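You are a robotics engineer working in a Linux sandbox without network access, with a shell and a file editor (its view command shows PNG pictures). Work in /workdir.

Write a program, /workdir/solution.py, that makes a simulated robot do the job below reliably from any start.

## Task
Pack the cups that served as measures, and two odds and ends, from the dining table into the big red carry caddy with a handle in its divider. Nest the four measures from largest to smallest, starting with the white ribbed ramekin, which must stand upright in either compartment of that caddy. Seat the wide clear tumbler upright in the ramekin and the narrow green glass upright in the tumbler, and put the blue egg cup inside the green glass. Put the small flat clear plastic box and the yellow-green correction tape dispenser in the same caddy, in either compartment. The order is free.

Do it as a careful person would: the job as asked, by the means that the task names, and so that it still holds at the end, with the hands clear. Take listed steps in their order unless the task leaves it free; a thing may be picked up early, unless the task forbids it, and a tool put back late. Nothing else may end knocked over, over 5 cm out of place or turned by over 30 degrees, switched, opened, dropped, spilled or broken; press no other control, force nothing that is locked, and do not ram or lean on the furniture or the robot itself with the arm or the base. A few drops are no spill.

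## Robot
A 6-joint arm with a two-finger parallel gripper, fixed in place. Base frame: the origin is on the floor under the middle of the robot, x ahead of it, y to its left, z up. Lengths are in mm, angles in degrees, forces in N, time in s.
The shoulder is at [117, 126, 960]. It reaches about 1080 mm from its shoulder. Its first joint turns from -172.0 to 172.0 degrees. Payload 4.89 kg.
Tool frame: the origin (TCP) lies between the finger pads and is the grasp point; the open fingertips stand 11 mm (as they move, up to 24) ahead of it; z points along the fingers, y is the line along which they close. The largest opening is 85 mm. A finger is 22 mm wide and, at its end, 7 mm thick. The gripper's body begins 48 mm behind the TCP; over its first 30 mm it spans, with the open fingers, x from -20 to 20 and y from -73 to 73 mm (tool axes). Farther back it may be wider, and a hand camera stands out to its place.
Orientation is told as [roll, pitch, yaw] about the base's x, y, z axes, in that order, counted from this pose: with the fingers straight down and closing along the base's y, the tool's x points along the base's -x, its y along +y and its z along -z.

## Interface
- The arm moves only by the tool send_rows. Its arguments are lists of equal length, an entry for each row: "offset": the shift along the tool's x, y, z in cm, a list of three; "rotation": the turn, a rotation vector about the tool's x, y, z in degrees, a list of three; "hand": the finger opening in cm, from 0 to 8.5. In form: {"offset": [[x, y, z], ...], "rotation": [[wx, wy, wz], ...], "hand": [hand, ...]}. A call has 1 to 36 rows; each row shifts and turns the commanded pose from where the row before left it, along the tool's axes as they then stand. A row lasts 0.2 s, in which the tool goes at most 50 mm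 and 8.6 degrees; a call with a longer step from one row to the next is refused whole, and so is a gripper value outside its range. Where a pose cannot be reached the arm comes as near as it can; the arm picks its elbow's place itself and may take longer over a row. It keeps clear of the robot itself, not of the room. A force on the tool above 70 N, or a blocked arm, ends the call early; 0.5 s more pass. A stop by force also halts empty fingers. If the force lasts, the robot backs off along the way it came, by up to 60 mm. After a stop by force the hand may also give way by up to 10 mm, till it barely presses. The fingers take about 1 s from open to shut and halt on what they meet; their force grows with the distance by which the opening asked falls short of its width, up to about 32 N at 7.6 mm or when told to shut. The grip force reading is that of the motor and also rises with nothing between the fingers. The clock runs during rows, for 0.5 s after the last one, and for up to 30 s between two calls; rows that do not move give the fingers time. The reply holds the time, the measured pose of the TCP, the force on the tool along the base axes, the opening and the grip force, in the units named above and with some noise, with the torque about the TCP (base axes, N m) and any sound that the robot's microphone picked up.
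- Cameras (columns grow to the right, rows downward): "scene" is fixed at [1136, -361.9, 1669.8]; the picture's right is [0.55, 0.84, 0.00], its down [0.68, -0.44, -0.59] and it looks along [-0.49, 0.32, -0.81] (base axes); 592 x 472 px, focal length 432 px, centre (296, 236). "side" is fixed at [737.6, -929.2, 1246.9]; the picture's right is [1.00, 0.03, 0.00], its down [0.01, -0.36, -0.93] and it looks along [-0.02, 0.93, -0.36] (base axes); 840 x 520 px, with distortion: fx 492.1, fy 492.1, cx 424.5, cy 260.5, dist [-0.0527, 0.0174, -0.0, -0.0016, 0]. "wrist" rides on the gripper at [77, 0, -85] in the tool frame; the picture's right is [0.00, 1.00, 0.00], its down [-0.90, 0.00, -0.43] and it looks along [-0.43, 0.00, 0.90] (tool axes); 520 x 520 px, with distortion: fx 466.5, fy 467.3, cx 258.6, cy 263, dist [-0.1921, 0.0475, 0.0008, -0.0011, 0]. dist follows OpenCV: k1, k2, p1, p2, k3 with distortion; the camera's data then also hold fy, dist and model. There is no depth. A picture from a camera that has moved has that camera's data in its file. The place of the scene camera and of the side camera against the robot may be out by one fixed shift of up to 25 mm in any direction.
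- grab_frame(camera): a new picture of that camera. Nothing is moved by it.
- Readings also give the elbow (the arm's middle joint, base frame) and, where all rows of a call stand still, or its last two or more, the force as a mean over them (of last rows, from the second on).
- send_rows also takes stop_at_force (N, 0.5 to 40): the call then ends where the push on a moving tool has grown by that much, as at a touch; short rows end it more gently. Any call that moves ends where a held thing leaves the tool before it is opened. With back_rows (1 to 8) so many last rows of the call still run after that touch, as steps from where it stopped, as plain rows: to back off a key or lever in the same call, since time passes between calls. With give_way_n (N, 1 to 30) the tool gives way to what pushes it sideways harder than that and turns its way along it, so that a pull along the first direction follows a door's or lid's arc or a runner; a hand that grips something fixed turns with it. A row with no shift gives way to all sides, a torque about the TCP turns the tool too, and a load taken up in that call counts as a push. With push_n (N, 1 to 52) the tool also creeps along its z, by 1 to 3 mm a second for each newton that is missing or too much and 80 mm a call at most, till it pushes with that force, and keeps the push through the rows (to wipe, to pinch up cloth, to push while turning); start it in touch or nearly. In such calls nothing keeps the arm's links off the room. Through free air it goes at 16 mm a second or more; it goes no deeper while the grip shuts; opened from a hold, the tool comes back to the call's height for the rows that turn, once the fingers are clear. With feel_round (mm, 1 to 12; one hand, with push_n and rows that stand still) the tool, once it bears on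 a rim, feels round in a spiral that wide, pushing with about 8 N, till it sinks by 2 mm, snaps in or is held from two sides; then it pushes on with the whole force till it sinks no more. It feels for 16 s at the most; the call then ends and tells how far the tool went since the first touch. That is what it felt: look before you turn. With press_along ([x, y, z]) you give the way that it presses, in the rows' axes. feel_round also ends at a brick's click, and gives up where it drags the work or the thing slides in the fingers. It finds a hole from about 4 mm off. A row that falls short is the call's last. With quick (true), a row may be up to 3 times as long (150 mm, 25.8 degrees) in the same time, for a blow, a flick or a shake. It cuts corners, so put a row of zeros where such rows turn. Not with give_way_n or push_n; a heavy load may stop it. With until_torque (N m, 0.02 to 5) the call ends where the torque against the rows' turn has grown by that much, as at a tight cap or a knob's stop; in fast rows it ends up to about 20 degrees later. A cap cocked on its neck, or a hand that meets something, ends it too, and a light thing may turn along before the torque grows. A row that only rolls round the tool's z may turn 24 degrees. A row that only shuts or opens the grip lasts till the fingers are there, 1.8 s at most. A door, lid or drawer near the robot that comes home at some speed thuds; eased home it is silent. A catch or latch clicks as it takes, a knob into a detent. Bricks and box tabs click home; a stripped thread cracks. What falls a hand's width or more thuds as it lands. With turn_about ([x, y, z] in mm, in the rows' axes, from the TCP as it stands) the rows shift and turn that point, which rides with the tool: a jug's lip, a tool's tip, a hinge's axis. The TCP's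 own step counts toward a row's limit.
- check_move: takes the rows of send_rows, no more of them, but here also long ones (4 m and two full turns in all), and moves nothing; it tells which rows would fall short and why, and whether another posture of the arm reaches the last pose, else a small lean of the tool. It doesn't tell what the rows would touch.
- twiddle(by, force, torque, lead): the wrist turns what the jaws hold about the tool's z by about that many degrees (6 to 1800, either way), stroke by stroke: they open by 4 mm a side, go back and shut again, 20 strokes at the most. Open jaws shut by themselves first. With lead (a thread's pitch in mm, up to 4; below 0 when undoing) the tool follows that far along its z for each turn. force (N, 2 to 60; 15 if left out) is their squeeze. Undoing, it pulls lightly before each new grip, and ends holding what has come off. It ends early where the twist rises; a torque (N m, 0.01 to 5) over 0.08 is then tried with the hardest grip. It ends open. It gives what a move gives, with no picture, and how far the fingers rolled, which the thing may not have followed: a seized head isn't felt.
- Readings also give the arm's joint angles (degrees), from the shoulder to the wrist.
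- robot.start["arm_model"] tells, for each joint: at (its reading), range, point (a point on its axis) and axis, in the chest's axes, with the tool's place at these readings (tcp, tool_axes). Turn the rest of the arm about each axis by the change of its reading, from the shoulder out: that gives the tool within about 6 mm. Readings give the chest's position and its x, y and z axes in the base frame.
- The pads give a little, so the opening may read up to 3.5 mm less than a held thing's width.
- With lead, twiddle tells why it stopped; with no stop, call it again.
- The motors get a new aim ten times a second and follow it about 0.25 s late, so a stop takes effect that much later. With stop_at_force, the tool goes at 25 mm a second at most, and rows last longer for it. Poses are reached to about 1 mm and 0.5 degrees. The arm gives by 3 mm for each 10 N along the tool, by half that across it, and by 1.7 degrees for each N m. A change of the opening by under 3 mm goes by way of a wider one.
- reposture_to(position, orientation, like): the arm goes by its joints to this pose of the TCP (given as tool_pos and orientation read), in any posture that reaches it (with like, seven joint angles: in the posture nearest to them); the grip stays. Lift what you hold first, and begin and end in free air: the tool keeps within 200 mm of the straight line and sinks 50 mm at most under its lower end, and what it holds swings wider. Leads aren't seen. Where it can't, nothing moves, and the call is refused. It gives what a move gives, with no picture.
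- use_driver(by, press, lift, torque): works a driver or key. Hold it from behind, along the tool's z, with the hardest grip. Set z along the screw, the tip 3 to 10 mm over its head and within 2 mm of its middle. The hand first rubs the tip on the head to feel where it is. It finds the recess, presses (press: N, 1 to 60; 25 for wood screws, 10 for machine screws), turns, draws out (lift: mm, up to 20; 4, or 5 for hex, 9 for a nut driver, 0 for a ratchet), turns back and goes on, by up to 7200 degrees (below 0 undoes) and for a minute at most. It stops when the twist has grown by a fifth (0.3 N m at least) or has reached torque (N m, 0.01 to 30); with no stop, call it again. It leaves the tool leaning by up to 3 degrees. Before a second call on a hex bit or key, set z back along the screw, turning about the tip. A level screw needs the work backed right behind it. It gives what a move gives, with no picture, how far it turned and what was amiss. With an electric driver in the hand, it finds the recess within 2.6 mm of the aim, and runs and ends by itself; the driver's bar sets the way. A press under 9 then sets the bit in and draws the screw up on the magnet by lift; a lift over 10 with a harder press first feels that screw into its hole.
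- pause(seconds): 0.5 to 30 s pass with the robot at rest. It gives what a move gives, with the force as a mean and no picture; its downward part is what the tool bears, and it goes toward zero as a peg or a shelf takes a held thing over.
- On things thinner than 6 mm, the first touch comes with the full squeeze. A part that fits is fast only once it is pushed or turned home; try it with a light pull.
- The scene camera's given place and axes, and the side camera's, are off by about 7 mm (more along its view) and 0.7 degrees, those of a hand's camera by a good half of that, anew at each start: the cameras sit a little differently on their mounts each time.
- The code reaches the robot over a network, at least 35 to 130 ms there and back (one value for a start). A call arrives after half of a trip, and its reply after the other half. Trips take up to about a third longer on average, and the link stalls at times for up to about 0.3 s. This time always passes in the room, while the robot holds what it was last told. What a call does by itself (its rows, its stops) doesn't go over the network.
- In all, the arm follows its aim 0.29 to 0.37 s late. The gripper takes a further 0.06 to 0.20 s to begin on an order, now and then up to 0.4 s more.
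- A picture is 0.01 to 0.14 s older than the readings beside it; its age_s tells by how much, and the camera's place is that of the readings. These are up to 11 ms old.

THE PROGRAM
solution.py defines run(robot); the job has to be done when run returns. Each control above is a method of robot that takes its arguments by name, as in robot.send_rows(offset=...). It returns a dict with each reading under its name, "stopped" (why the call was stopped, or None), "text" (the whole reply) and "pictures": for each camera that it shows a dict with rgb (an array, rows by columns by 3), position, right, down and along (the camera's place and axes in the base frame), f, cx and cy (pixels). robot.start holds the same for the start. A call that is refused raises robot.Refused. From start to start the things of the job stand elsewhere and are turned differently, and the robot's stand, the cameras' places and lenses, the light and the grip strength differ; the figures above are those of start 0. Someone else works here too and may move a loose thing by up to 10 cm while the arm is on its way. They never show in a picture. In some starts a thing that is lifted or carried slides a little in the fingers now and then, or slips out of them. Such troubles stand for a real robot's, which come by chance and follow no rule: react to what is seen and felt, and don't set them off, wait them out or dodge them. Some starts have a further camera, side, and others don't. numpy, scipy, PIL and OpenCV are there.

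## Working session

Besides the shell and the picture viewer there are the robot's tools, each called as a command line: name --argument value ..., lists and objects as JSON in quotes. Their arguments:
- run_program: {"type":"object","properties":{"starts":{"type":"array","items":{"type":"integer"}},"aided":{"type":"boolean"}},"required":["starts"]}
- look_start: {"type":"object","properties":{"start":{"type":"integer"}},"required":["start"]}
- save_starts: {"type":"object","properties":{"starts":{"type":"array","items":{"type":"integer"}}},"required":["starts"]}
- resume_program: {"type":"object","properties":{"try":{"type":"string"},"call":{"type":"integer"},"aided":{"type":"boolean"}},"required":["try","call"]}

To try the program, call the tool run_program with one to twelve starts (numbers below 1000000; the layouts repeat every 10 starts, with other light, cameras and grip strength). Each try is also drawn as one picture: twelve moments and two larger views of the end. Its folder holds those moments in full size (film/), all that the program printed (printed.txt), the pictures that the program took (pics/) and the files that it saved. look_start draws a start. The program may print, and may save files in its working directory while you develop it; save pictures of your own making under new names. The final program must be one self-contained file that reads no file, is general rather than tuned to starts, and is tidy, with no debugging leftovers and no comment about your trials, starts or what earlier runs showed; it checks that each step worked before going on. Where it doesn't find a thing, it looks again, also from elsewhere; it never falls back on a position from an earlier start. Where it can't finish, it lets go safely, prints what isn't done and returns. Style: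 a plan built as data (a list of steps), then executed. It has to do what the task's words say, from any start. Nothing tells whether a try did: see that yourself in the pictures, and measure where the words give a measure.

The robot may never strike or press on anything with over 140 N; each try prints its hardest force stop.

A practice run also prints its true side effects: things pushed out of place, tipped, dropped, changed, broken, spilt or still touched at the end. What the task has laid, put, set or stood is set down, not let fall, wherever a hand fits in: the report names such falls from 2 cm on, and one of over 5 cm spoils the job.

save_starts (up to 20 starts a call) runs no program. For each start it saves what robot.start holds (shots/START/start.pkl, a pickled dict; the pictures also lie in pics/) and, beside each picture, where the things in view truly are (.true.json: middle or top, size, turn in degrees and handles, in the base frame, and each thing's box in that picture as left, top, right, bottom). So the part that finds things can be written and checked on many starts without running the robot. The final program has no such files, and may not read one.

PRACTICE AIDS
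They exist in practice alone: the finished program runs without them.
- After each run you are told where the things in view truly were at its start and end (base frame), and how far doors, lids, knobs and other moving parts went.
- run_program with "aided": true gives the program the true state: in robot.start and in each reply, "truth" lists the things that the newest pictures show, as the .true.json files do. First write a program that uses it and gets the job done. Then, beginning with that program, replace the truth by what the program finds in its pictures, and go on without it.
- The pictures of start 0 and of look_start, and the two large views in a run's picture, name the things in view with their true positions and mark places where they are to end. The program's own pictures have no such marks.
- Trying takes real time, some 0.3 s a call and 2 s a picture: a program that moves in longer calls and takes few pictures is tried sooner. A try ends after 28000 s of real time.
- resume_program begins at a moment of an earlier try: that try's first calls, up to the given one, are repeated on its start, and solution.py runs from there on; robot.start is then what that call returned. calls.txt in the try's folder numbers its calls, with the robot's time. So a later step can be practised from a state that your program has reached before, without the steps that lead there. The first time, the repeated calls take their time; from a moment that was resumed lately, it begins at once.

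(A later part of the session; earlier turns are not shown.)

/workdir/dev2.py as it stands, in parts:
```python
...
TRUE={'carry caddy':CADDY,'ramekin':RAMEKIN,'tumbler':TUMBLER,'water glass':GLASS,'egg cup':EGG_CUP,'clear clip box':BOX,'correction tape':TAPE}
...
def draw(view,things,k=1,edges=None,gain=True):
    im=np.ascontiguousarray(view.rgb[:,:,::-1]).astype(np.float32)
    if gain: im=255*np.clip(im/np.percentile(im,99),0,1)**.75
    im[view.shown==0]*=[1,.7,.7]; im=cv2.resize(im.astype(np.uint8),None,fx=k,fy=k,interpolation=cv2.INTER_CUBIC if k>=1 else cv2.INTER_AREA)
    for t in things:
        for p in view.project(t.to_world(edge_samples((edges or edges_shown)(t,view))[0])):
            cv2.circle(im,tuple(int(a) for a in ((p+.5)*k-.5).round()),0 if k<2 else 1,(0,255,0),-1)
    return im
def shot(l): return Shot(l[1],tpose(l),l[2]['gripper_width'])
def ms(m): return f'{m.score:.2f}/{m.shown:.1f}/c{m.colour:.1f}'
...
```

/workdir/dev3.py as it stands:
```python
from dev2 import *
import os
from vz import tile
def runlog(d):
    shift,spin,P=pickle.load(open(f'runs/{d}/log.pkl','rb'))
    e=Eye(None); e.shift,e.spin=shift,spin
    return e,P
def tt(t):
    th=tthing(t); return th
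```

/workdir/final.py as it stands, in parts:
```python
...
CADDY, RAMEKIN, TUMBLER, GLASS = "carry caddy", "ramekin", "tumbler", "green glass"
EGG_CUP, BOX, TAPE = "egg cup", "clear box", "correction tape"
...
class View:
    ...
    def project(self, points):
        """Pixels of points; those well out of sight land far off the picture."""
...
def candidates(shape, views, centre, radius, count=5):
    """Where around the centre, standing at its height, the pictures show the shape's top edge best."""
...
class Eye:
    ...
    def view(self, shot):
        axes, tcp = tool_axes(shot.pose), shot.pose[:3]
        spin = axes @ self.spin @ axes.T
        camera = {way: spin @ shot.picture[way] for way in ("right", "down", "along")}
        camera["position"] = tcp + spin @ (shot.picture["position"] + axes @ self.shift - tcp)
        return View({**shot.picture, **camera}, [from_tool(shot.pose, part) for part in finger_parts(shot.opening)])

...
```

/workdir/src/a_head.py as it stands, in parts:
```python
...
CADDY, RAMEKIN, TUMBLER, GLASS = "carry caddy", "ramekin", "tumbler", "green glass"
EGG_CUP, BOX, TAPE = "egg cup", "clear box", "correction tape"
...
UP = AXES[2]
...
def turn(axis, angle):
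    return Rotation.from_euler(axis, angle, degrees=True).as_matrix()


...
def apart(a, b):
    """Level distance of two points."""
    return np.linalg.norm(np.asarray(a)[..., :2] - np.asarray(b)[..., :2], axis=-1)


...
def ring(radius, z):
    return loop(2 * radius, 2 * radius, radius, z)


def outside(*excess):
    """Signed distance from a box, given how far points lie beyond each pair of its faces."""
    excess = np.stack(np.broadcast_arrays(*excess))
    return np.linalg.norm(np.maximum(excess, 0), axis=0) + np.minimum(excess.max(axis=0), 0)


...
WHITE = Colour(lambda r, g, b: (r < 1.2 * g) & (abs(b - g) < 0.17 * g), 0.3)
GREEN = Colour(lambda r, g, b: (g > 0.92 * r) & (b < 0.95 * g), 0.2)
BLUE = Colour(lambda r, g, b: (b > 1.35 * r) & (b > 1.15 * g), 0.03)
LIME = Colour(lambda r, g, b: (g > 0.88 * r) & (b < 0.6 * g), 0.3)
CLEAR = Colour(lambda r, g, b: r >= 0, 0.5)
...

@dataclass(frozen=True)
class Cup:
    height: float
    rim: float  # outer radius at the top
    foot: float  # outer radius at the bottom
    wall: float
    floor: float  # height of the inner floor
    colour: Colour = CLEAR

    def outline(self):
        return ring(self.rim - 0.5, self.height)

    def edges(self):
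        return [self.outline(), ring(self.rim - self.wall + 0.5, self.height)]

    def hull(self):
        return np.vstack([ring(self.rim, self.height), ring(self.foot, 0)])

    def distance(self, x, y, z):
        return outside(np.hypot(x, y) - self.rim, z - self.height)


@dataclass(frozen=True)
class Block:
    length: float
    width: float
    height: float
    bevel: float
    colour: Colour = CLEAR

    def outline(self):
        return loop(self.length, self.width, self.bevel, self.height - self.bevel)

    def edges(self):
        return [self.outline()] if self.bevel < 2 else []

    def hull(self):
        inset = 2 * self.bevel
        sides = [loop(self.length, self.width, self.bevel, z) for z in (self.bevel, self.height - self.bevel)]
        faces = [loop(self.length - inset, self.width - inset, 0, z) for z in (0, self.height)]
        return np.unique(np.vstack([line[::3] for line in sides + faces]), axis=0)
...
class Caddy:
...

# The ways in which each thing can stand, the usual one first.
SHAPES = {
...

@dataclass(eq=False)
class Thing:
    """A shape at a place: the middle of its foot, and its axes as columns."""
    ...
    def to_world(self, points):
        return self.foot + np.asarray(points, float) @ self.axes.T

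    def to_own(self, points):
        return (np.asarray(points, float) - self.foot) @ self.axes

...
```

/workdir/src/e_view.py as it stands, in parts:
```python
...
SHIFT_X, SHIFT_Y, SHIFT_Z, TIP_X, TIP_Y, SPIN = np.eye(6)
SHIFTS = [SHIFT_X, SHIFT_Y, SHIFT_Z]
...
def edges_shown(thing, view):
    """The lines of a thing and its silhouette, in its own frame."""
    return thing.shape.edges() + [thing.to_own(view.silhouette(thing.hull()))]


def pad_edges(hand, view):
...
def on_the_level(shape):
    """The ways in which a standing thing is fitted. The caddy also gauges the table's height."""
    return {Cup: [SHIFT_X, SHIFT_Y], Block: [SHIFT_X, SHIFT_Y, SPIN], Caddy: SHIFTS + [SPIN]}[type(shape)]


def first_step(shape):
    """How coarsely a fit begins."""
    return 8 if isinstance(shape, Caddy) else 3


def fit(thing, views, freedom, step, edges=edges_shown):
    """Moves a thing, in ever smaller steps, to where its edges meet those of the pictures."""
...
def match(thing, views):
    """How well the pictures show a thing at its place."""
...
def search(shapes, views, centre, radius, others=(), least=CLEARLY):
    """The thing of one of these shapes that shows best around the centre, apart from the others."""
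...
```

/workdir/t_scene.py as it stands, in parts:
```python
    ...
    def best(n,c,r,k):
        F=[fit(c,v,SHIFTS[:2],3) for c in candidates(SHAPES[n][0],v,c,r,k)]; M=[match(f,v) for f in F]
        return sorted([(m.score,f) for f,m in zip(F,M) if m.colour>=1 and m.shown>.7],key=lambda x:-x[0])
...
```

run_program --starts '[40,41,42,43,44,46]' --aided true

```text
start 40: the program ran to its end; ended at 235 s after 150 calls; force stops 0; side effects: tumbler tipped; ramekin was dropped, not set down; glass was dropped, not set down; tumbler was dropped, not set down; clip box was dropped, not set down; ramekin was let fall 23 cm into its place; picture: runs/014_start40/film.png
truly, at the start (base frame, mm): ramekin middle [621.0, -180.0, 795.0], turned 179.0 degrees; carry caddy middle [741.0, 50.0, 876.0], turned 0.0 degrees; tumbler middle [760.0, -200.0, 816.0], turned 180.0 degrees; water glass middle [937.0, -361.0, 835.0], turned 154.0 degrees; egg cup middle [650.0, -320.0, 801.0], turned 180.0 degrees; clear clip box middle [635.0, -437.0, 781.0], turned -175.0 degrees; correction tape middle [809.0, -370.0, 792.0], turned -32.0 degrees; coral t-shirt middle [370.0, -26.0, 806.0], its own corners (two of the hem, then the upper outer ends) [[433.0, 281.0, 705.0], [243.0, 229.0, 627.0], [261.0, -245.0, 614.0], [647.0, -141.0, 771.0]], the middle of its top edge [397.0, -283.0, 822.0], 56% lying open
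truly, at the end (base frame, mm): ramekin middle [628.0, -244.0, 793.0], turned 167.0 degrees; carry caddy middle [740.0, 50.0, 876.0], turned 0.0 degrees; tumbler middle [770.0, -238.0, 808.0], turned -160.0 degrees; water glass middle [858.0, -295.0, 835.0], turned 156.0 degrees; egg cup middle [458.0, -455.0, 502.0], turned -104.0 degrees; clear clip box middle [638.0, -386.0, 792.0], turned -145.0 degrees; correction tape middle [809.0, -370.0, 792.0], turned -32.0 degrees; plum sweater middle [412.0, -166.0, 722.0], turned 95.0 degrees; coral t-shirt middle [370.0, -26.0, 806.0], its own corners (two of the hem, then the upper outer ends) [[433.0, 281.0, 705.0], [243.0, 229.0, 627.0], [262.0, -245.0, 614.0], [648.0, -141.0, 771.0]], the middle of its top edge [397.0, -283.0, 822.0], 56% lying open
  38.6 survey table 768.8 [ 0.8  3.5 -2. ] [ 1.4 -1.5 -3.9] missing []
  78.4 fell tumbler from [ 759. -200.  769.] to [ 770. -238.  808.] tilt 87 rel [  30. -288.   39.]
 114.9 fell green glass from [ 937. -361.  769.] to [ 858. -295.  835.] tilt 0 rel [ 119. -345.   66.]
 152.8 fell egg cup from [ 651. -320.  769.] to [ 458. -455.  502.] tilt 86 rel [-281. -506. -267.]
 181.2 fell clear box from [ 638. -461.  769.] to [ 638. -386.  792.] tilt 90 rel [-101. -437.   23.]
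 222.7 fell ramekin from [ 622. -180.  769.] to [ 628. -244.  793.] tilt 0 rel [-112. -295.   24.]
 234.4 end

start 41: the program ran to its end; ended at 219 s after 140 calls; force stops 0; side effects: glass tipped; tumbler tipped; ramekin tipped; ramekin was dropped, not set down; glass was dropped, not set down; tape yellow was dropped, not set down; picture: runs/014_start41/film.png
truly, at the start (base frame, mm): ramekin middle [621.0, -130.0, 795.0], turned 179.0 degrees; carry caddy middle [741.0, 100.0, 876.0], turned 0.0 degrees; tumbler middle [760.0, -150.0, 816.0], turned 180.0 degrees; water glass middle [922.0, -257.0, 835.0], turned 138.0 degrees; egg cup middle [650.0, -270.0, 801.0], turned 180.0 degrees; clear clip box middle [635.0, -387.0, 781.0], turned -175.0 degrees; correction tape middle [831.0, -253.0, 792.0], turned -78.0 degrees
truly, at the end (base frame, mm): ramekin middle [699.0, -161.0, 814.0], turned 109.0 degrees; carry caddy middle [740.0, 104.0, 876.0], turned 0.0 degrees; tumbler middle [687.0, -70.0, 807.0], turned -176.0 degrees; water glass middle [896.0, -335.0, 801.0], turned 164.0 degrees; egg cup middle [605.0, -347.0, 793.0], turned 167.0 degrees; clear clip box middle [635.0, -413.0, 781.0], turned -171.0 degrees; correction tape middle [840.0, -207.0, 792.0], turned -33.0 degrees; plum sweater middle [412.0, -116.0, 722.0], turned 95.0 degrees; kraft gift bag middle [968.0, -26.0, 851.0], turned -96.0 degrees; coral t-shirt middle [370.0, 24.0, 806.0], its own corners (two of the hem, then the upper outer ends) [[433.0, 331.0, 705.0], [243.0, 280.0, 627.0], [262.0, -195.0, 614.0], [647.0, -90.0, 771.0]], the middle of its top edge [397.0, -233.0, 822.0], 56% lying open
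  37.4 survey table 769.5 [ 5.2 -4.2 -5. ] [-1.3 -0.4  0.8] missing []
  71.3 TROUBLE ['drop:tumbler'] pick:tumbler stopped in row 8: the held thing left the tool; the commanded pose is now the measured one [ 761.1 -147.2
  94.2 fell green glass from [ 922. -257.  770.] to [ 896. -335.  801.] tilt 88 rel [ 152. -437.   31.]
 128.8 fell egg cup from [ 651. -270.  770.] to [ 605. -347.  793.] tilt 86 rel [-139. -446.   23.]
 171.5 fell correction tape from [ 827. -256.  770.] to [ 840. -207.  792.] tilt 0 rel [  97. -308.   22.]
 206.3 fell ramekin from [ 620. -132.  770.] to [ 699. -161.  814.] tilt 87 rel [ -43. -261.   44.]
 218.4 end

start 42: the program ran to its end; ended at 247 s after 162 calls; force stops 0; side effects: ramekin tipped; ramekin was dropped, not set down; tumbler was dropped, not set down; clip box was dropped, not set down; tape yellow was dropped, not set down; clear clip box was let fall 22 cm into its place; picture: runs/014_start42/film.png
truly, at the start (base frame, mm): ramekin middle [621.0, -230.0, 795.0], turned 179.0 degrees; carry caddy middle [741.0, 0.0, 876.0], turned 0.0 degrees; tumbler middle [760.0, -250.0, 816.0], turned 180.0 degrees; water glass middle [952.0, -325.0, 835.0], turned 0.0 degrees; egg cup middle [650.0, -370.0, 801.0], turned 180.0 degrees; clear clip box middle [635.0, -487.0, 781.0], turned -175.0 degrees; correction tape middle [844.0, -372.0, 792.0], turned -18.0 degrees
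truly, at the end (base frame, mm): ramekin middle [496.0, -398.0, 523.0], turned -116.0 degrees; carry caddy middle [741.0, 3.0, 876.0], turned 0.0 degrees; tumbler middle [739.0, -209.0, 816.0], turned -179.0 degrees; water glass middle [949.0, -386.0, 835.0], turned -5.0 degrees; egg cup middle [692.0, -257.0, 793.0], turned 140.0 degrees; clear clip box middle [634.0, -464.0, 792.0], turned 171.0 degrees; correction tape middle [759.0, -547.0, 796.0], turned -6.0 degrees; coral t-shirt middle [370.0, -76.0, 806.0], its own corners (two of the hem, then the upper outer ends) [[433.0, 231.0, 705.0], [243.0, 180.0, 627.0], [266.0, -295.0, 614.0], [648.0, -190.0, 771.0]], the middle of its top edge [398.0, -333.0, 821.0], 56% lying open; plum sweater middle [412.0, -216.0, 722.0], turned 95.0 degrees; kraft gift bag middle [968.0, -126.0, 851.0], turned -96.0 degrees
  65.4 survey table 770.2 [-0.  -1.5  1. ] [0.9 0.7 4.5] missing []
  87.7 fell tumbler from [ 759. -250.  770.] to [ 737. -211.  816.] tilt 0 rel [  -3. -211.   46.]
 107.0 TROUBLE ['drop:green glass'] approach:green glass it is no longer where it was [ 957.4 -324.1  938.1    0.   -25.2    1.6] 85.2
 136.4 fell egg cup from [ 651. -370.  770.] to [ 692. -257.  793.] tilt 86 rel [ -48. -257.   23.]
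 175.0 fell clear box from [ 636. -487.  770.] to [ 634. -464.  792.] tilt 90 rel [-106. -464.   22.]
 209.9 fell correction tape from [ 845. -372.  770.] to [ 759. -547.  796.] tilt 0 rel [  20. -547.   26.]
 246.6 fell ramekin from [ 620. -229.  770.] to [ 496. -398.  523.] tilt 87 rel [-244. -399. -247.]
 246.6 end

start 43: the program ran to its end; ended at 276 s after 179 calls; force stops 0; side effects: glass tipped; ramekin was dropped, not set down; tumbler was dropped, not set down; glass was dropped, not set down; clip box was dropped, not set down; tape yellow was dropped, not set down; picture: runs/014_start43/film.png
truly, at the start (base frame, mm): ramekin middle [383.0, -566.0, 795.0], turned 134.0 degrees; carry caddy middle [630.0, -488.0, 876.0], turned -45.0 degrees; tumbler middle [467.0, -679.0, 816.0], turned 135.0 degrees; water glass middle [431.0, -792.0, 835.0], turned 105.0 degrees; egg cup middle [304.0, -686.0, 801.0], turned 135.0 degrees; clear clip box middle [210.0, -758.0, 781.0], turned 140.0 degrees; correction tape middle [493.0, -892.0, 792.0], turned 3.0 degrees; gym towel middle [-181.0, -582.0, 871.0], its own corners [[-155.0, -737.0, 894.0], [-35.0, -601.0, 849.0], [-178.0, -475.0, 773.0], [-330.0, -564.0, 824.0]], 72% lying open; navy jacket middle [-254.0, -700.0, 771.0], turned 47.0 degrees
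truly, at the end (base frame, mm): ramekin middle [384.0, -592.0, 794.0], turned 138.0 degrees; carry caddy middle [630.0, -488.0, 876.0], turned -45.0 degrees; tumbler middle [493.0, -607.0, 816.0], turned 139.0 degrees; water glass middle [374.0, -872.0, 802.0], turned 154.0 degrees; egg cup middle [215.0, -847.0, 794.0], turned 112.0 degrees; clear clip box middle [240.0, -729.0, 781.0], turned 119.0 degrees; correction tape middle [486.0, -980.0, 786.0], turned -12.0 degrees; plum sweater middle [245.0, -409.0, 722.0], turned 50.0 degrees; coral t-shirt middle [314.0, -280.0, 806.0], its own corners (two of the hem, then the upper outer ends) [[576.0, -107.0, 705.0], [405.0, -10.0, 627.0], [83.0, -358.0, 614.0], [429.0, -557.0, 771.0]], the middle of its top edge [151.0, -481.0, 822.0], 56% lying open; kraft gift bag middle [702.0, -738.0, 851.0], turned -141.0 degrees
  38.4 survey table 769.0 [ 3.5  6.5 -6. ] [-3.7 -1.8 -0.1] missing []
  78.0 fell tumbler from [ 467. -679.  769.] to [ 493. -607.  816.] tilt 0 rel [ 13. 181.  47.]
 114.8 fell green glass from [ 432. -792.  769.] to [ 374. -872.  802.] tilt 88 rel [-90. 453.  33.]
 149.3 fell egg cup from [ 305. -686.  769.] to [ 215. -847.  794.] tilt 89 rel [ 40. 547.  25.]
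 190.9 fell clear box from [ 192. -770.  769.] to [ 240. -729.  781.] tilt 0 rel [106. 446.  12.]
 230.5 fell correction tape from [ 492. -892.  769.] to [ 486. -980.  786.] tilt 91 rel [-246.  450.   17.]
 264.9 fell ramekin from [ 382. -567.  769.] to [ 384. -592.  794.] tilt 1 rel [101. 247.  25.]
 276.4 end

start 44: the program ran to its end; ended at 239 s after 156 calls; force stops 0; side effects: glass tipped; ramekin was dropped, not set down; glass was dropped, not set down; tumbler was dropped, not set down; clip box was dropped, not set down; ramekin was let fall 22 cm into its place; picture: runs/014_start44/film.png
truly, at the start (base frame, mm): ramekin middle [671.0, -130.0, 795.0], turned 179.0 degrees; carry caddy middle [791.0, 100.0, 876.0], turned 0.0 degrees; tumbler middle [810.0, -150.0, 816.0], turned 180.0 degrees; water glass middle [914.0, -257.0, 835.0], turned -38.0 degrees; egg cup middle [700.0, -270.0, 801.0], turned -180.0 degrees; clear clip box middle [685.0, -387.0, 781.0], turned -175.0 degrees; correction tape middle [837.0, -365.0, 792.0], turned -57.0 degrees; gym towel middle [283.0, -539.0, 871.0], its own corners [[412.0, -631.0, 894.0], [400.0, -449.0, 849.0], [210.0, -462.0, 773.0], [166.0, -632.0, 824.0]], 72% lying open
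truly, at the end (base frame, mm): ramekin middle [710.0, -177.0, 793.0], turned 166.0 degrees; carry caddy middle [790.0, 100.0, 876.0], turned 0.0 degrees; tumbler middle [776.0, -85.0, 816.0], turned 175.0 degrees; water glass middle [924.0, -327.0, 802.0], turned 28.0 degrees; egg cup middle [783.0, -292.0, 801.0], turned -108.0 degrees; clear clip box middle [692.0, -353.0, 781.0], turned -149.0 degrees; correction tape middle [837.0, -365.0, 792.0], turned -57.0 degrees; plum sweater middle [462.0, -116.0, 722.0], turned 95.0 degrees; coral t-shirt middle [420.0, 24.0, 806.0], its own corners (two of the hem, then the upper outer ends) [[483.0, 331.0, 705.0], [293.0, 280.0, 627.0], [312.0, -195.0, 614.0], [697.0, -91.0, 771.0]], the middle of its top edge [447.0, -233.0, 822.0], 56% lying open; kraft gift bag middle [1018.0, -26.0, 851.0], turned -96.0 degrees
  39.2 survey table 769.0 [-3.5 -0.2  3. ] [-0.6  1.5 -1.1] missing []
  78.4 fell tumbler from [ 810. -150.  769.] to [776. -85. 816.] tilt 0 rel [ -14. -185.   47.]
 113.6 fell green glass from [ 914. -257.  769.] to [ 924. -327.  802.] tilt 88 rel [ 134. -427.   33.]
 148.4 fell egg cup from [ 701. -270.  769.] to [ 783. -292.  801.] tilt 180 rel [  -7. -392.   32.]
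 185.1 fell clear box from [ 687. -387.  769.] to [ 692. -353.  781.] tilt 180 rel [ -98. -453.   12.]
 227.7 fell ramekin from [ 672. -130.  769.] to [ 710. -177.  793.] tilt 0 rel [ -80. -277.   24.]
 239.3 end

start 46: the program ran to its end; ended at 272 s after 183 calls; force stops 0; side effects: glass tipped; tumbler tipped; ramekin was dropped, not set down; glass was dropped, not set down; tumbler was dropped, not set down; egg cup was dropped, not set down; picture: runs/014_start46/film.png
truly, at the start (base frame, mm): ramekin middle [621.0, -180.0, 795.0], turned 179.0 degrees; carry caddy middle [741.0, 50.0, 876.0], turned 0.0 degrees; tumbler middle [760.0, -200.0, 816.0], turned 180.0 degrees; water glass middle [815.0, -417.0, 835.0], turned 118.0 degrees; egg cup middle [650.0, -320.0, 801.0], turned 180.0 degrees; clear clip box middle [635.0, -437.0, 781.0], turned -175.0 degrees; correction tape middle [915.0, -361.0, 792.0], turned 117.0 degrees; gym towel middle [233.0, -589.0, 871.0], its own corners [[362.0, -681.0, 894.0], [350.0, -499.0, 849.0], [160.0, -512.0, 773.0], [116.0, -682.0, 824.0]], 72% lying open
truly, at the end (base frame, mm): ramekin middle [639.0, -114.0, 796.0], turned -169.0 degrees; carry caddy middle [740.0, 53.0, 876.0], turned -1.0 degrees; tumbler middle [945.0, -206.0, 807.0], turned -137.0 degrees; water glass middle [795.0, -180.0, 801.0], turned 11.0 degrees; egg cup middle [563.0, -277.0, 793.0], turned -27.0 degrees; clear clip box middle [636.0, -353.0, 792.0], turned 172.0 degrees; correction tape middle [857.0, -294.0, 792.0], turned 80.0 degrees; coral t-shirt middle [370.0, -26.0, 806.0], its own corners (two of the hem, then the upper outer ends) [[433.0, 281.0, 705.0], [244.0, 230.0, 627.0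], [262.0, -245.0, 614.0], [648.0, -137.0, 771.0]], the middle of its top edge [397.0, -283.0, 822.0], 56% lying open; plum sweater middle [412.0, -166.0, 722.0], turned 95.0 degrees; neon running scarf middle [356.0, 91.0, 710.0], turned 100.0 degrees; kraft gift bag middle [974.0, -74.0, 851.0], turned -92.0 degrees
  38.3 survey table 767.0 [-2.  -1.2 -3.8] [-2.6  2.9  2.2] missing []
  78.0 fell tumbler from [ 761. -200.  767.] to [ 785. -301.  808.] tilt 87 rel [  48. -351.   41.]
 113.8 fell green glass from [ 816. -417.  767.] to [ 800. -180.  802.] tilt 88 rel [  63. -230.   35.]
 150.5 fell egg cup from [ 651. -321.  767.] to [ 563. -277.  793.] tilt 86 rel [-174. -328.   26.]
 187.3 fell clear box from [ 637. -438.  767.] to [ 636. -353.  792.] tilt 90 rel [-101. -404.   25.]
 223.7 fell correction tape from [ 915. -364.  767.] to [ 857. -294.  792.] tilt 0 rel [ 120. -344.   25.]
 260.6 fell ramekin from [ 620. -177.  767.] to [ 639. -114.  796.] tilt 3 rel [ -99. -165.   29.]
 271.7 end
```

```bash
cd /workdir && cat > t_v1.py <<'E'
from dev3 import *
INV={v:k for k,v in TRUE.items()}
ims=[]
for s,n in ((41,EGG_CUP),(42,EGG_CUP),(43,EGG_CUP),(44,EGG_CUP),(40,TUMBLER),(46,TUMBLER),(41,GLASS),(41,RAMEKIN),(40,BOX),(46,EGG_CUP),(43,GLASS),(46,GLASS)):
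    e,P=runlog(f'014_start{s}'); l=[l for l in P if l[0]=='close:'+n][0]
    t={t['name']:t for t in l[3]}[INV[n]]; v=e.view(shot(l)); c=v.project(np.array(t['centre'],float)).astype(int)
    h=75 if n in(EGG_CUP,BOX) else 130
    im=cv2.copyMakeBorder(draw(v,[]),h,h,h,h,0)[c[1]:c[1]+2*h,c[0]:c[0]+2*h]; ims.append(cv2.resize(im,(330,330),interpolation=cv2.INTER_CUBIC))
    print(s,n,t['size'],t['yaw'],t['tilt'],np.linalg.norm(v.position-t['centre']).round())
cv2.imwrite('v1.png',np.vstack([np.hstack(ims[i:i+4]) for i in(0,4,8)]))
E
python3 t_v1.py
```

```text
41 egg cup [50.0, 50.0, 62.0] 167.0 86 329.0
42 egg cup [50.0, 50.0, 62.0] 140.0 86 326.0
43 egg cup [50.0, 50.0, 62.0] 112.0 89 346.0
44 egg cup [50.0, 50.0, 62.0] -108.0 180 312.0
40 tumbler [80.0, 78.0, 92.0] -160.0 87 310.0
46 tumbler [80.0, 78.0, 92.0] -159.0 87 310.0
41 green glass [68.0, 66.0, 130.0] 164.0 88 358.0
41 ramekin [90.0, 88.0, 46.0] 109.0 87 307.0
40 clear box [70.0, 45.0, 22.0] -145.0 90 324.0
46 egg cup [50.0, 50.0, 62.0] -27.0 86 325.0
43 green glass [68.0, 66.0, 130.0] 154.0 88 368.0
46 green glass [68.0, 66.0, 130.0] 11.0 88 317.0
```

View /workdir/v1.png

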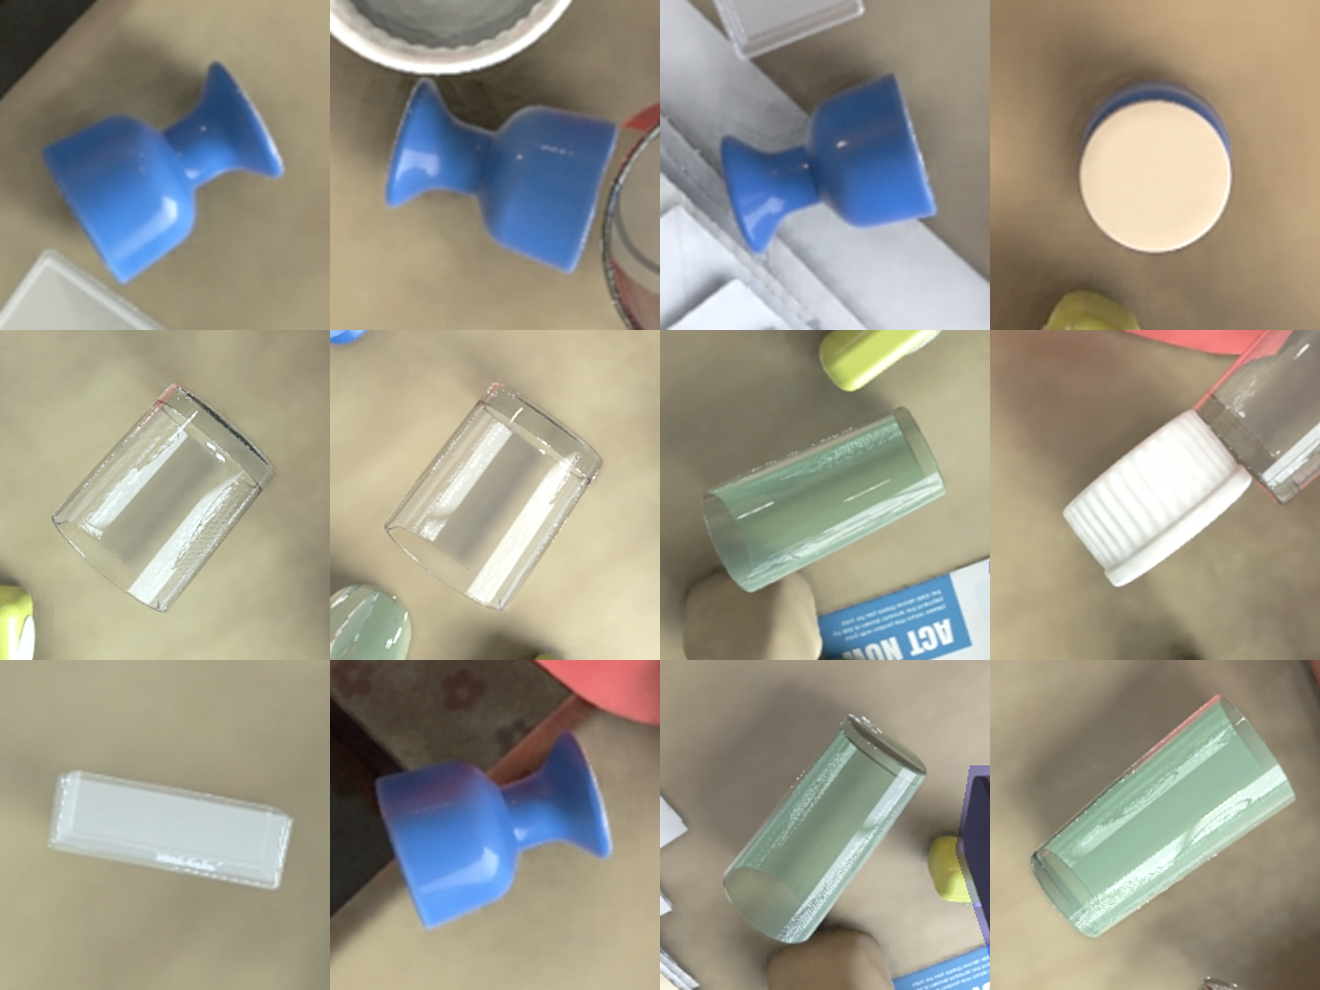

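```bash
cd /workdir && python3 - <<'E'
p='src/a_head.py'; s=open(p).read()
s=s.replace('''    floor: float  # height of the inner floor
    colour: Colour = CLEAR

''','''    floor: float  # height of the inner floor
    colour: Colour = CLEAR
    bends: tuple = ()  # radius and height of each bend in its wall

    @property
    def flare(self):
        return np.degrees(np.arctan2(self.rim - self.foot, self.height))

''')
s=s.replace('''@dataclass(frozen=True)
class Block:''','''@dataclass(frozen=True)
class Tipped:
    """A cup on its side."""

    cup: Cup
    way: int  # 1 with its mouth along x, -1 against it

    @property
    def height(self):
        return 2 * self.cup.rim

    @property
    def colour(self):
        return self.cup.colour

    def lying(self):
        cup = self.cup
        return Thing(cup, np.array([-self.way * cup.height / 2, 0, cup.foot]), turn("y", self.way * (90 - cup.flare)))

    def contour(self, eye):
        """The closed line that bounds it as seen from that point: its sides and the near half of each end."""
        cup, lying = self.cup, self.lying()
        side = np.array([(0, radius, z) for radius, z in [(cup.foot, 0), *cup.bends, (cup.rim, cup.height)]])
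        mouth, bottom = (ring(radius, z)[np.r_[30:40, :10]] for radius, z in side[[-1, 0], 1:])
        x, y, _ = lying.to_own(eye)
        line = np.vstack([side, mouth[::-1], side[::-1] * [1, -1, 1], bottom])
        return lying.to_world(line @ turn("z", np.degrees(np.arctan2(y, x))).T)

    def outline(self):
        return self.contour(UP * 1000) * [1, 1, 0] + self.cup.rim * UP

    def hull(self):
        return self.lying().hull()

    def distance(self, x, y, z):
        return outside(abs(x) - self.cup.height / 2, np.hypot(y, z - self.cup.rim) - self.cup.rim)


@dataclass(frozen=True)
class Block:''')
old=s[s.index("# The ways in which each thing can stand"):s.index("@dataclass(eq=False)")]
s=s.replace(old,'''def stances(cup):
    return [cup, Tipped(cup, 1), Tipped(cup, -1)]


# The ways in which each thing can stand or lie, the usual one first.
SHAPES = {
    CADDY: [Caddy()],
    RAMEKIN: stances(Cup(46, 45, 41, 5, 8, WHITE, ((42.5, 36), (45, 38)))),
    TUMBLER: stances(Cup(92, 40, 34, 2.5, 12)),
    GLASS: stances(Cup(130, 34, 29, 2, 8, GREEN)),
    EGG_CUP: stances(Cup(62, 25, 21, 3.5, 30, BLUE, ((20, 3), (12, 10), (10, 24), (19, 30), (23, 38)))),
    BOX: [Block(70, 45, 22, 1), Block(70, 22, 45, 1)],
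    TAPE: [Block(85, 28, 45, 7, LIME), Block(85, 45, 28, 7, LIME)],
}


''')
open(p,'w').write(s)
p='src/e_view.py'; s=open(p).read()
s=s.replace('''    """The lines of a thing and its silhouette, in its own frame."""
''','''    """The lines of a thing and its silhouette, in its own frame."""
    if isinstance(thing.shape, Tipped):
        return [thing.shape.contour(thing.to_own(view.position))]
''')
s=s.replace('''    return {Cup: [SHIFT_X, SHIFT_Y], Block: [SHIFT_X, SHIFT_Y, SPIN], Caddy: SHIFTS + [SPIN]}[type(shape)]''',
'''    return [SHIFT_X, SHIFT_Y] + {Cup: [], Caddy: [SHIFT_Z, SPIN]}.get(type(shape), [SPIN])''')
s=s.replace('''    return 8 if isinstance(shape, Caddy) else 3''','''    return {Caddy: 8, Tipped: 6}.get(type(shape), 3)''')
open(p,'w').write(s)
E
cat > t_lie.py <<'E'
from dev3 import *
INV={v:k for k,v in TRUE.items()}
ims=[]
for s in (40,41,42,43,44,46):
  e,P=runlog(f'014_start{s}')
  for n in SHAPES:
    R=[l for l in P if l[0]=='round:'+n]; C=[l for l in P if l[0]=='close:'+n]
    if not R: continue
    t={t['name']:t for t in C[0][3]}[INV[n]]; c=np.array(t['centre'],float)
    V=[e.view(shot(l)) for l in R]; VC=[e.view(shot(l)) for l in C]; t0=time.time(); out=[]; best=None
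    for sh in SHAPES[n]:
        th=search([sh],V,np.r_[c[:2],769.5],400,least=0.1)
        if th is None: out.append('   --    '); continue
        m=match(th,V); sc=m.score*np.interp(m.colour,[0,1],[.5,1]); out.append(f'{sc:.2f}@{apart(th.middle,c):4.0f}')
        if best is None or sc>best[0]: best=(sc,th)
    line=f"{s} {n[:5]:5} tilt {t['tilt']:3} "+' | '.join(out)+f' {time.time()-t0:.1f}s'
    if best:
        th=fit(best[1],VC,on_the_level(best[1].shape),first_step(best[1].shape)); line+=f'  close {ms(match(th,VC))} {(th.foot-c)[:2].round(1)}'
        if isinstance(th.shape,Tipped):
            v=VC[0]; p=v.project(c).astype(int); h=120
            ims.append(cv2.copyMakeBorder(draw(v,[th]),h,h,h,h,0)[p[1]:p[1]+2*h,p[0]:p[0]+2*h])
    print(line,flush=True)
while len(ims)%5: ims.append(0*ims[0])
cv2.imwrite('v1.png',np.vstack([np.hstack(ims[i:i+5]) for i in range(0,len(ims),5)]))
E
python3 t_lie.py
```

```text
40 ramek tilt   0 0.82@   1 | 0.27@ 143 | 0.30@ 136 2.4s  close 0.77/2.0/c3.3 [-0.2  0.7]
40 tumbl tilt  87 0.38@ 153 | 0.21@ 165 | 0.20@ 161 2.9s  close 0.63/0.5/c2.0 [-141.9   58.8]
40 green tilt   0 0.73@   1 | 0.11@ 281 | 0.20@ 279 4.5s  close 0.76/2.0/c4.9 [ 0.2 -0.3]
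40 clear tilt  90 0.26@ 380 | 0.73@   1 2.5s  close 0.77/2.0/c2.0 [0.7 0.9]
41 ramek tilt  87 0.27@  13 | 0.49@   2 | 0.37@   6 2.6s  close 0.55/2.0/c3.1 [ 2.  -0.9]
41 green tilt  88 0.27@ 309 | 0.20@   2 | 0.55@   1 4.1s  close 0.68/2.0/c5.0 [-0.2 -0.3]
41 egg c tilt  86 0.15@   5 | 0.15@  32 | 0.69@   1 2.5s  close 0.69/2.0/c25.9 [-0.2 -0.9]
41 corre tilt   0 0.66@   2 | 0.26@   6 2.3s  close 0.66/2.0/c2.7 [ 1.5 -0.2]
42 tumbl tilt   0 0.70@   2 | 0.32@ 118 | 0.28@ 122 3.1s  close 0.75/2.0/c2.0 [-0.7  0.3]
42 egg c tilt  86 0.20@  58 | 0.57@   2 | 0.14@  24 2.5s  close 0.60/2.0/c24.5 [1.8 0.2]
42 clear tilt  90 0.39@ 218 | 0.68@   1 2.4s  close 0.73/2.0/c2.0 [ 1.3 -0.3]
42 corre tilt   0 0.60@   2 | 0.27@   9 2.3s  close 0.74/2.0/c2.9 [ 1.9 -0.8]
43 ramek tilt   1 0.84@   1 | 0.17@ 255 | 0.20@ 262 2.8s  close 0.83/2.0/c3.2 [ 0.7 -1.2]
43 tumbl tilt   0 0.64@   2 | 0.31@ 113 | 0.27@ 116 3.5s  close 0.72/2.0/c2.0 [-1.2 -0.1]
43 green tilt  88 0.33@ 283 | 0.26@  85 | 0.59@   1 4.3s  close 0.62/2.0/c4.2 [-0.1 -2. ]
43 egg c tilt  89 0.17@ 284 | 0.65@   1 | 0.23@  55 2.7s  close 0.64/2.0/c25.3 [ 0.7 -0.7]
43 clear tilt   0 0.59@   0 | 0.53@ 302 2.6s  close 0.77/2.0/c2.0 [0.1 0. ]
43 corre tilt  91 0.37@  17 | 0.58@   2 2.6s  close 0.58/1.7/c2.4 [ 1.1 -2.4]
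44 ramek tilt   0 0.82@   1 | 0.20@   4 | 0.20@ 251 2.7s  close 0.80/2.0/c3.1 [1.3 0.5]
44 tumbl tilt   0 0.72@   1 | 0.27@ 109 | 0.27@ 110 3.4s  close 0.79/2.0/c2.0 [-0.2 -0.3]
44 green tilt  88 0.25@ 302 | 0.33@ 247 | 0.35@ 248 3.8s  close 0.09/0.3/c3.2 [-167.1 -178.2]
44 egg c tilt 180 0.42@   3 | 0.23@ 325 | 0.19@ 315 2.5s  close 0.49/2.0/c5.4 [-4.2  2.2]
44 clear tilt 180 0.68@   1 | 0.23@ 229 2.6s  close 0.73/2.0/c2.0 [-0.5  0.2]
46 ramek tilt   3 0.69@   1 | 0.17@   2 | 0.18@   3 2.8s  close 0.70/2.0/c3.0 [ 1.6 -0.2]
46 tumbl tilt  87 0.32@ 196 | 0.33@   2 | 0.21@ 193 3.4s  close 0.26/2.0/c2.0 [-3.2  0.1]
46 green tilt  88 0.23@ 171 | 0.50@   3 | 0.24@   2 4.3s  close 0.62/2.0/c4.8 [-2.1  1.2]
46 egg c tilt  86 0.13@   6 | 0.18@   4 | 0.63@   2 2.5s  close 0.71/2.0/c25.3 [-1.4 -0.7]
46 clear tilt  90 0.42@ 266 | 0.59@   1 2.4s  close 0.75/2.0/c2.0 [-0.5  0.9]
46 corre tilt   0 0.53@   1 | 0.28@  28 2.1s  close 0.57/2.0/c2.5 [-0.8  1.1]
```

View /workdir/v1.png

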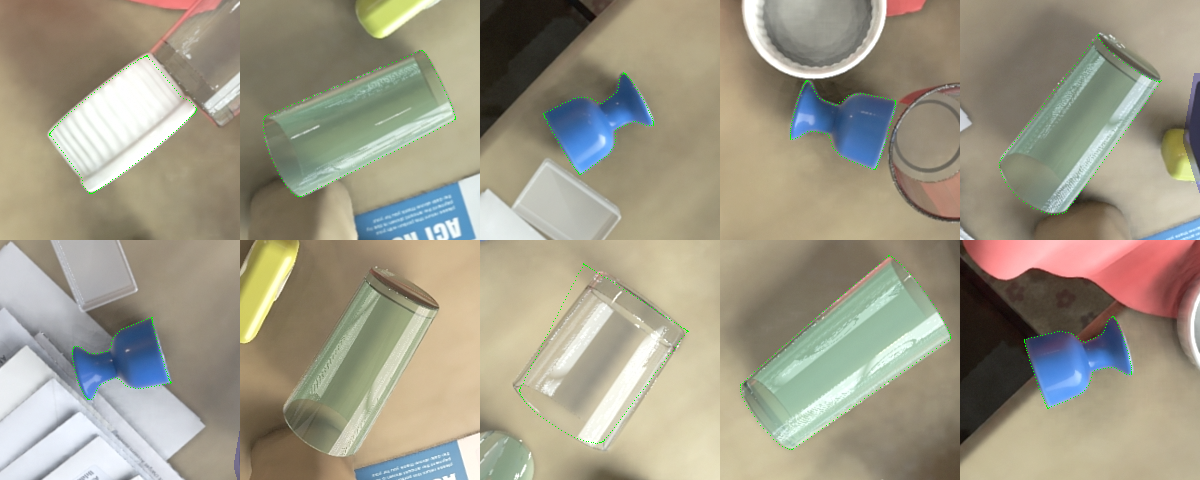

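```bash
cd /workdir && cat > t_lie2.py <<'E'
from dev3 import *
INV={v:k for k,v in TRUE.items()}
ims=[]
for s,n in ((40,TUMBLER),(46,TUMBLER),(44,GLASS),(43,GLASS)):
    e,P=runlog(f'014_start{s}')
    R=[l for l in P if l[0]=='round:'+n]; C=[l for l in P if l[0]=='close:'+n]
    t={t['name']:t for t in C[0][3]}[INV[n]]; c=np.array(t['centre'],float); c0=np.r_[c[:2],769.5]
    V=[e.view(shot(l)) for l in R]; VC=[e.view(shot(l)) for l in C]
    fits=[fit(Thing(SHAPES[n][1],c0,turn('z',y)),V,on_the_level(SHAPES[n][1]),3) for y in range(0,360,10)]
    b=max(fits,key=lambda t:match(t,V).score); bc=fit(b,VC,on_the_level(b.shape),3)
    print(s,n,'best',ms(match(b,V)),(b.foot-c0).round(1),round(b.yaw),'close',ms(match(bc,VC)))
    for sh in SHAPES[n][1:]:
        cs=candidates(sh,V,c0,400,30)
        print('   way',sh.way,[(i,(x.foot-c0)[:2].round().tolist(),round(x.yaw)) for i,x in enumerate(cs) if apart(x.foot,c0)<50])
    for v in V+VC[:1]:
        p=v.project(c).astype(int); h=100; ims.append(cv2.resize(cv2.copyMakeBorder(draw(v,[b]),h,h,h,h,0)[p[1]:p[1]+2*h,p[0]:p[0]+2*h],(280,280)))
cv2.imwrite('v1.png',np.vstack([np.hstack(ims[i:i+4]) for i in range(0,12,4)]))
E
python3 t_lie2.py
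```

```text
40 tumbler best 0.39/3.0/c2.0 [-0.4 -0.4  0. ] -69 close 0.54/2.0/c2.0
   way 1 [(14, [-2.0, 4.0], 110)]
   way -1 [(12, [0.0, 2.0], 110)]
46 tumbler best 0.51/3.0/c2.0 [-0.6 -0.8  0. ] -68 close 0.51/2.0/c2.0
   way 1 [(2, [2.0, -2.0], 115)]
   way -1 [(6, [2.0, -6.0], 110), (19, [40.0, 10.0], 129)]
44 green glass best 0.60/3.0/c4.5 [0.  0.8 0. ] -58 close 0.66/2.0/c4.6
   way 1 [(13, [-2.0, 2.0], 123)]
   way -1 [(6, [-0.0, -0.0], 123), (15, [-38.0, -22.0], 123)]
43 green glass best 0.59/2.9/c4.3 [-0.4 -0.8  0. ] -113 close 0.62/2.0/c4.2
   way 1 [(5, [-2.0, -0.0], 68)]
   way -1 [(1, [-4.0, -8.0], 68)]
```

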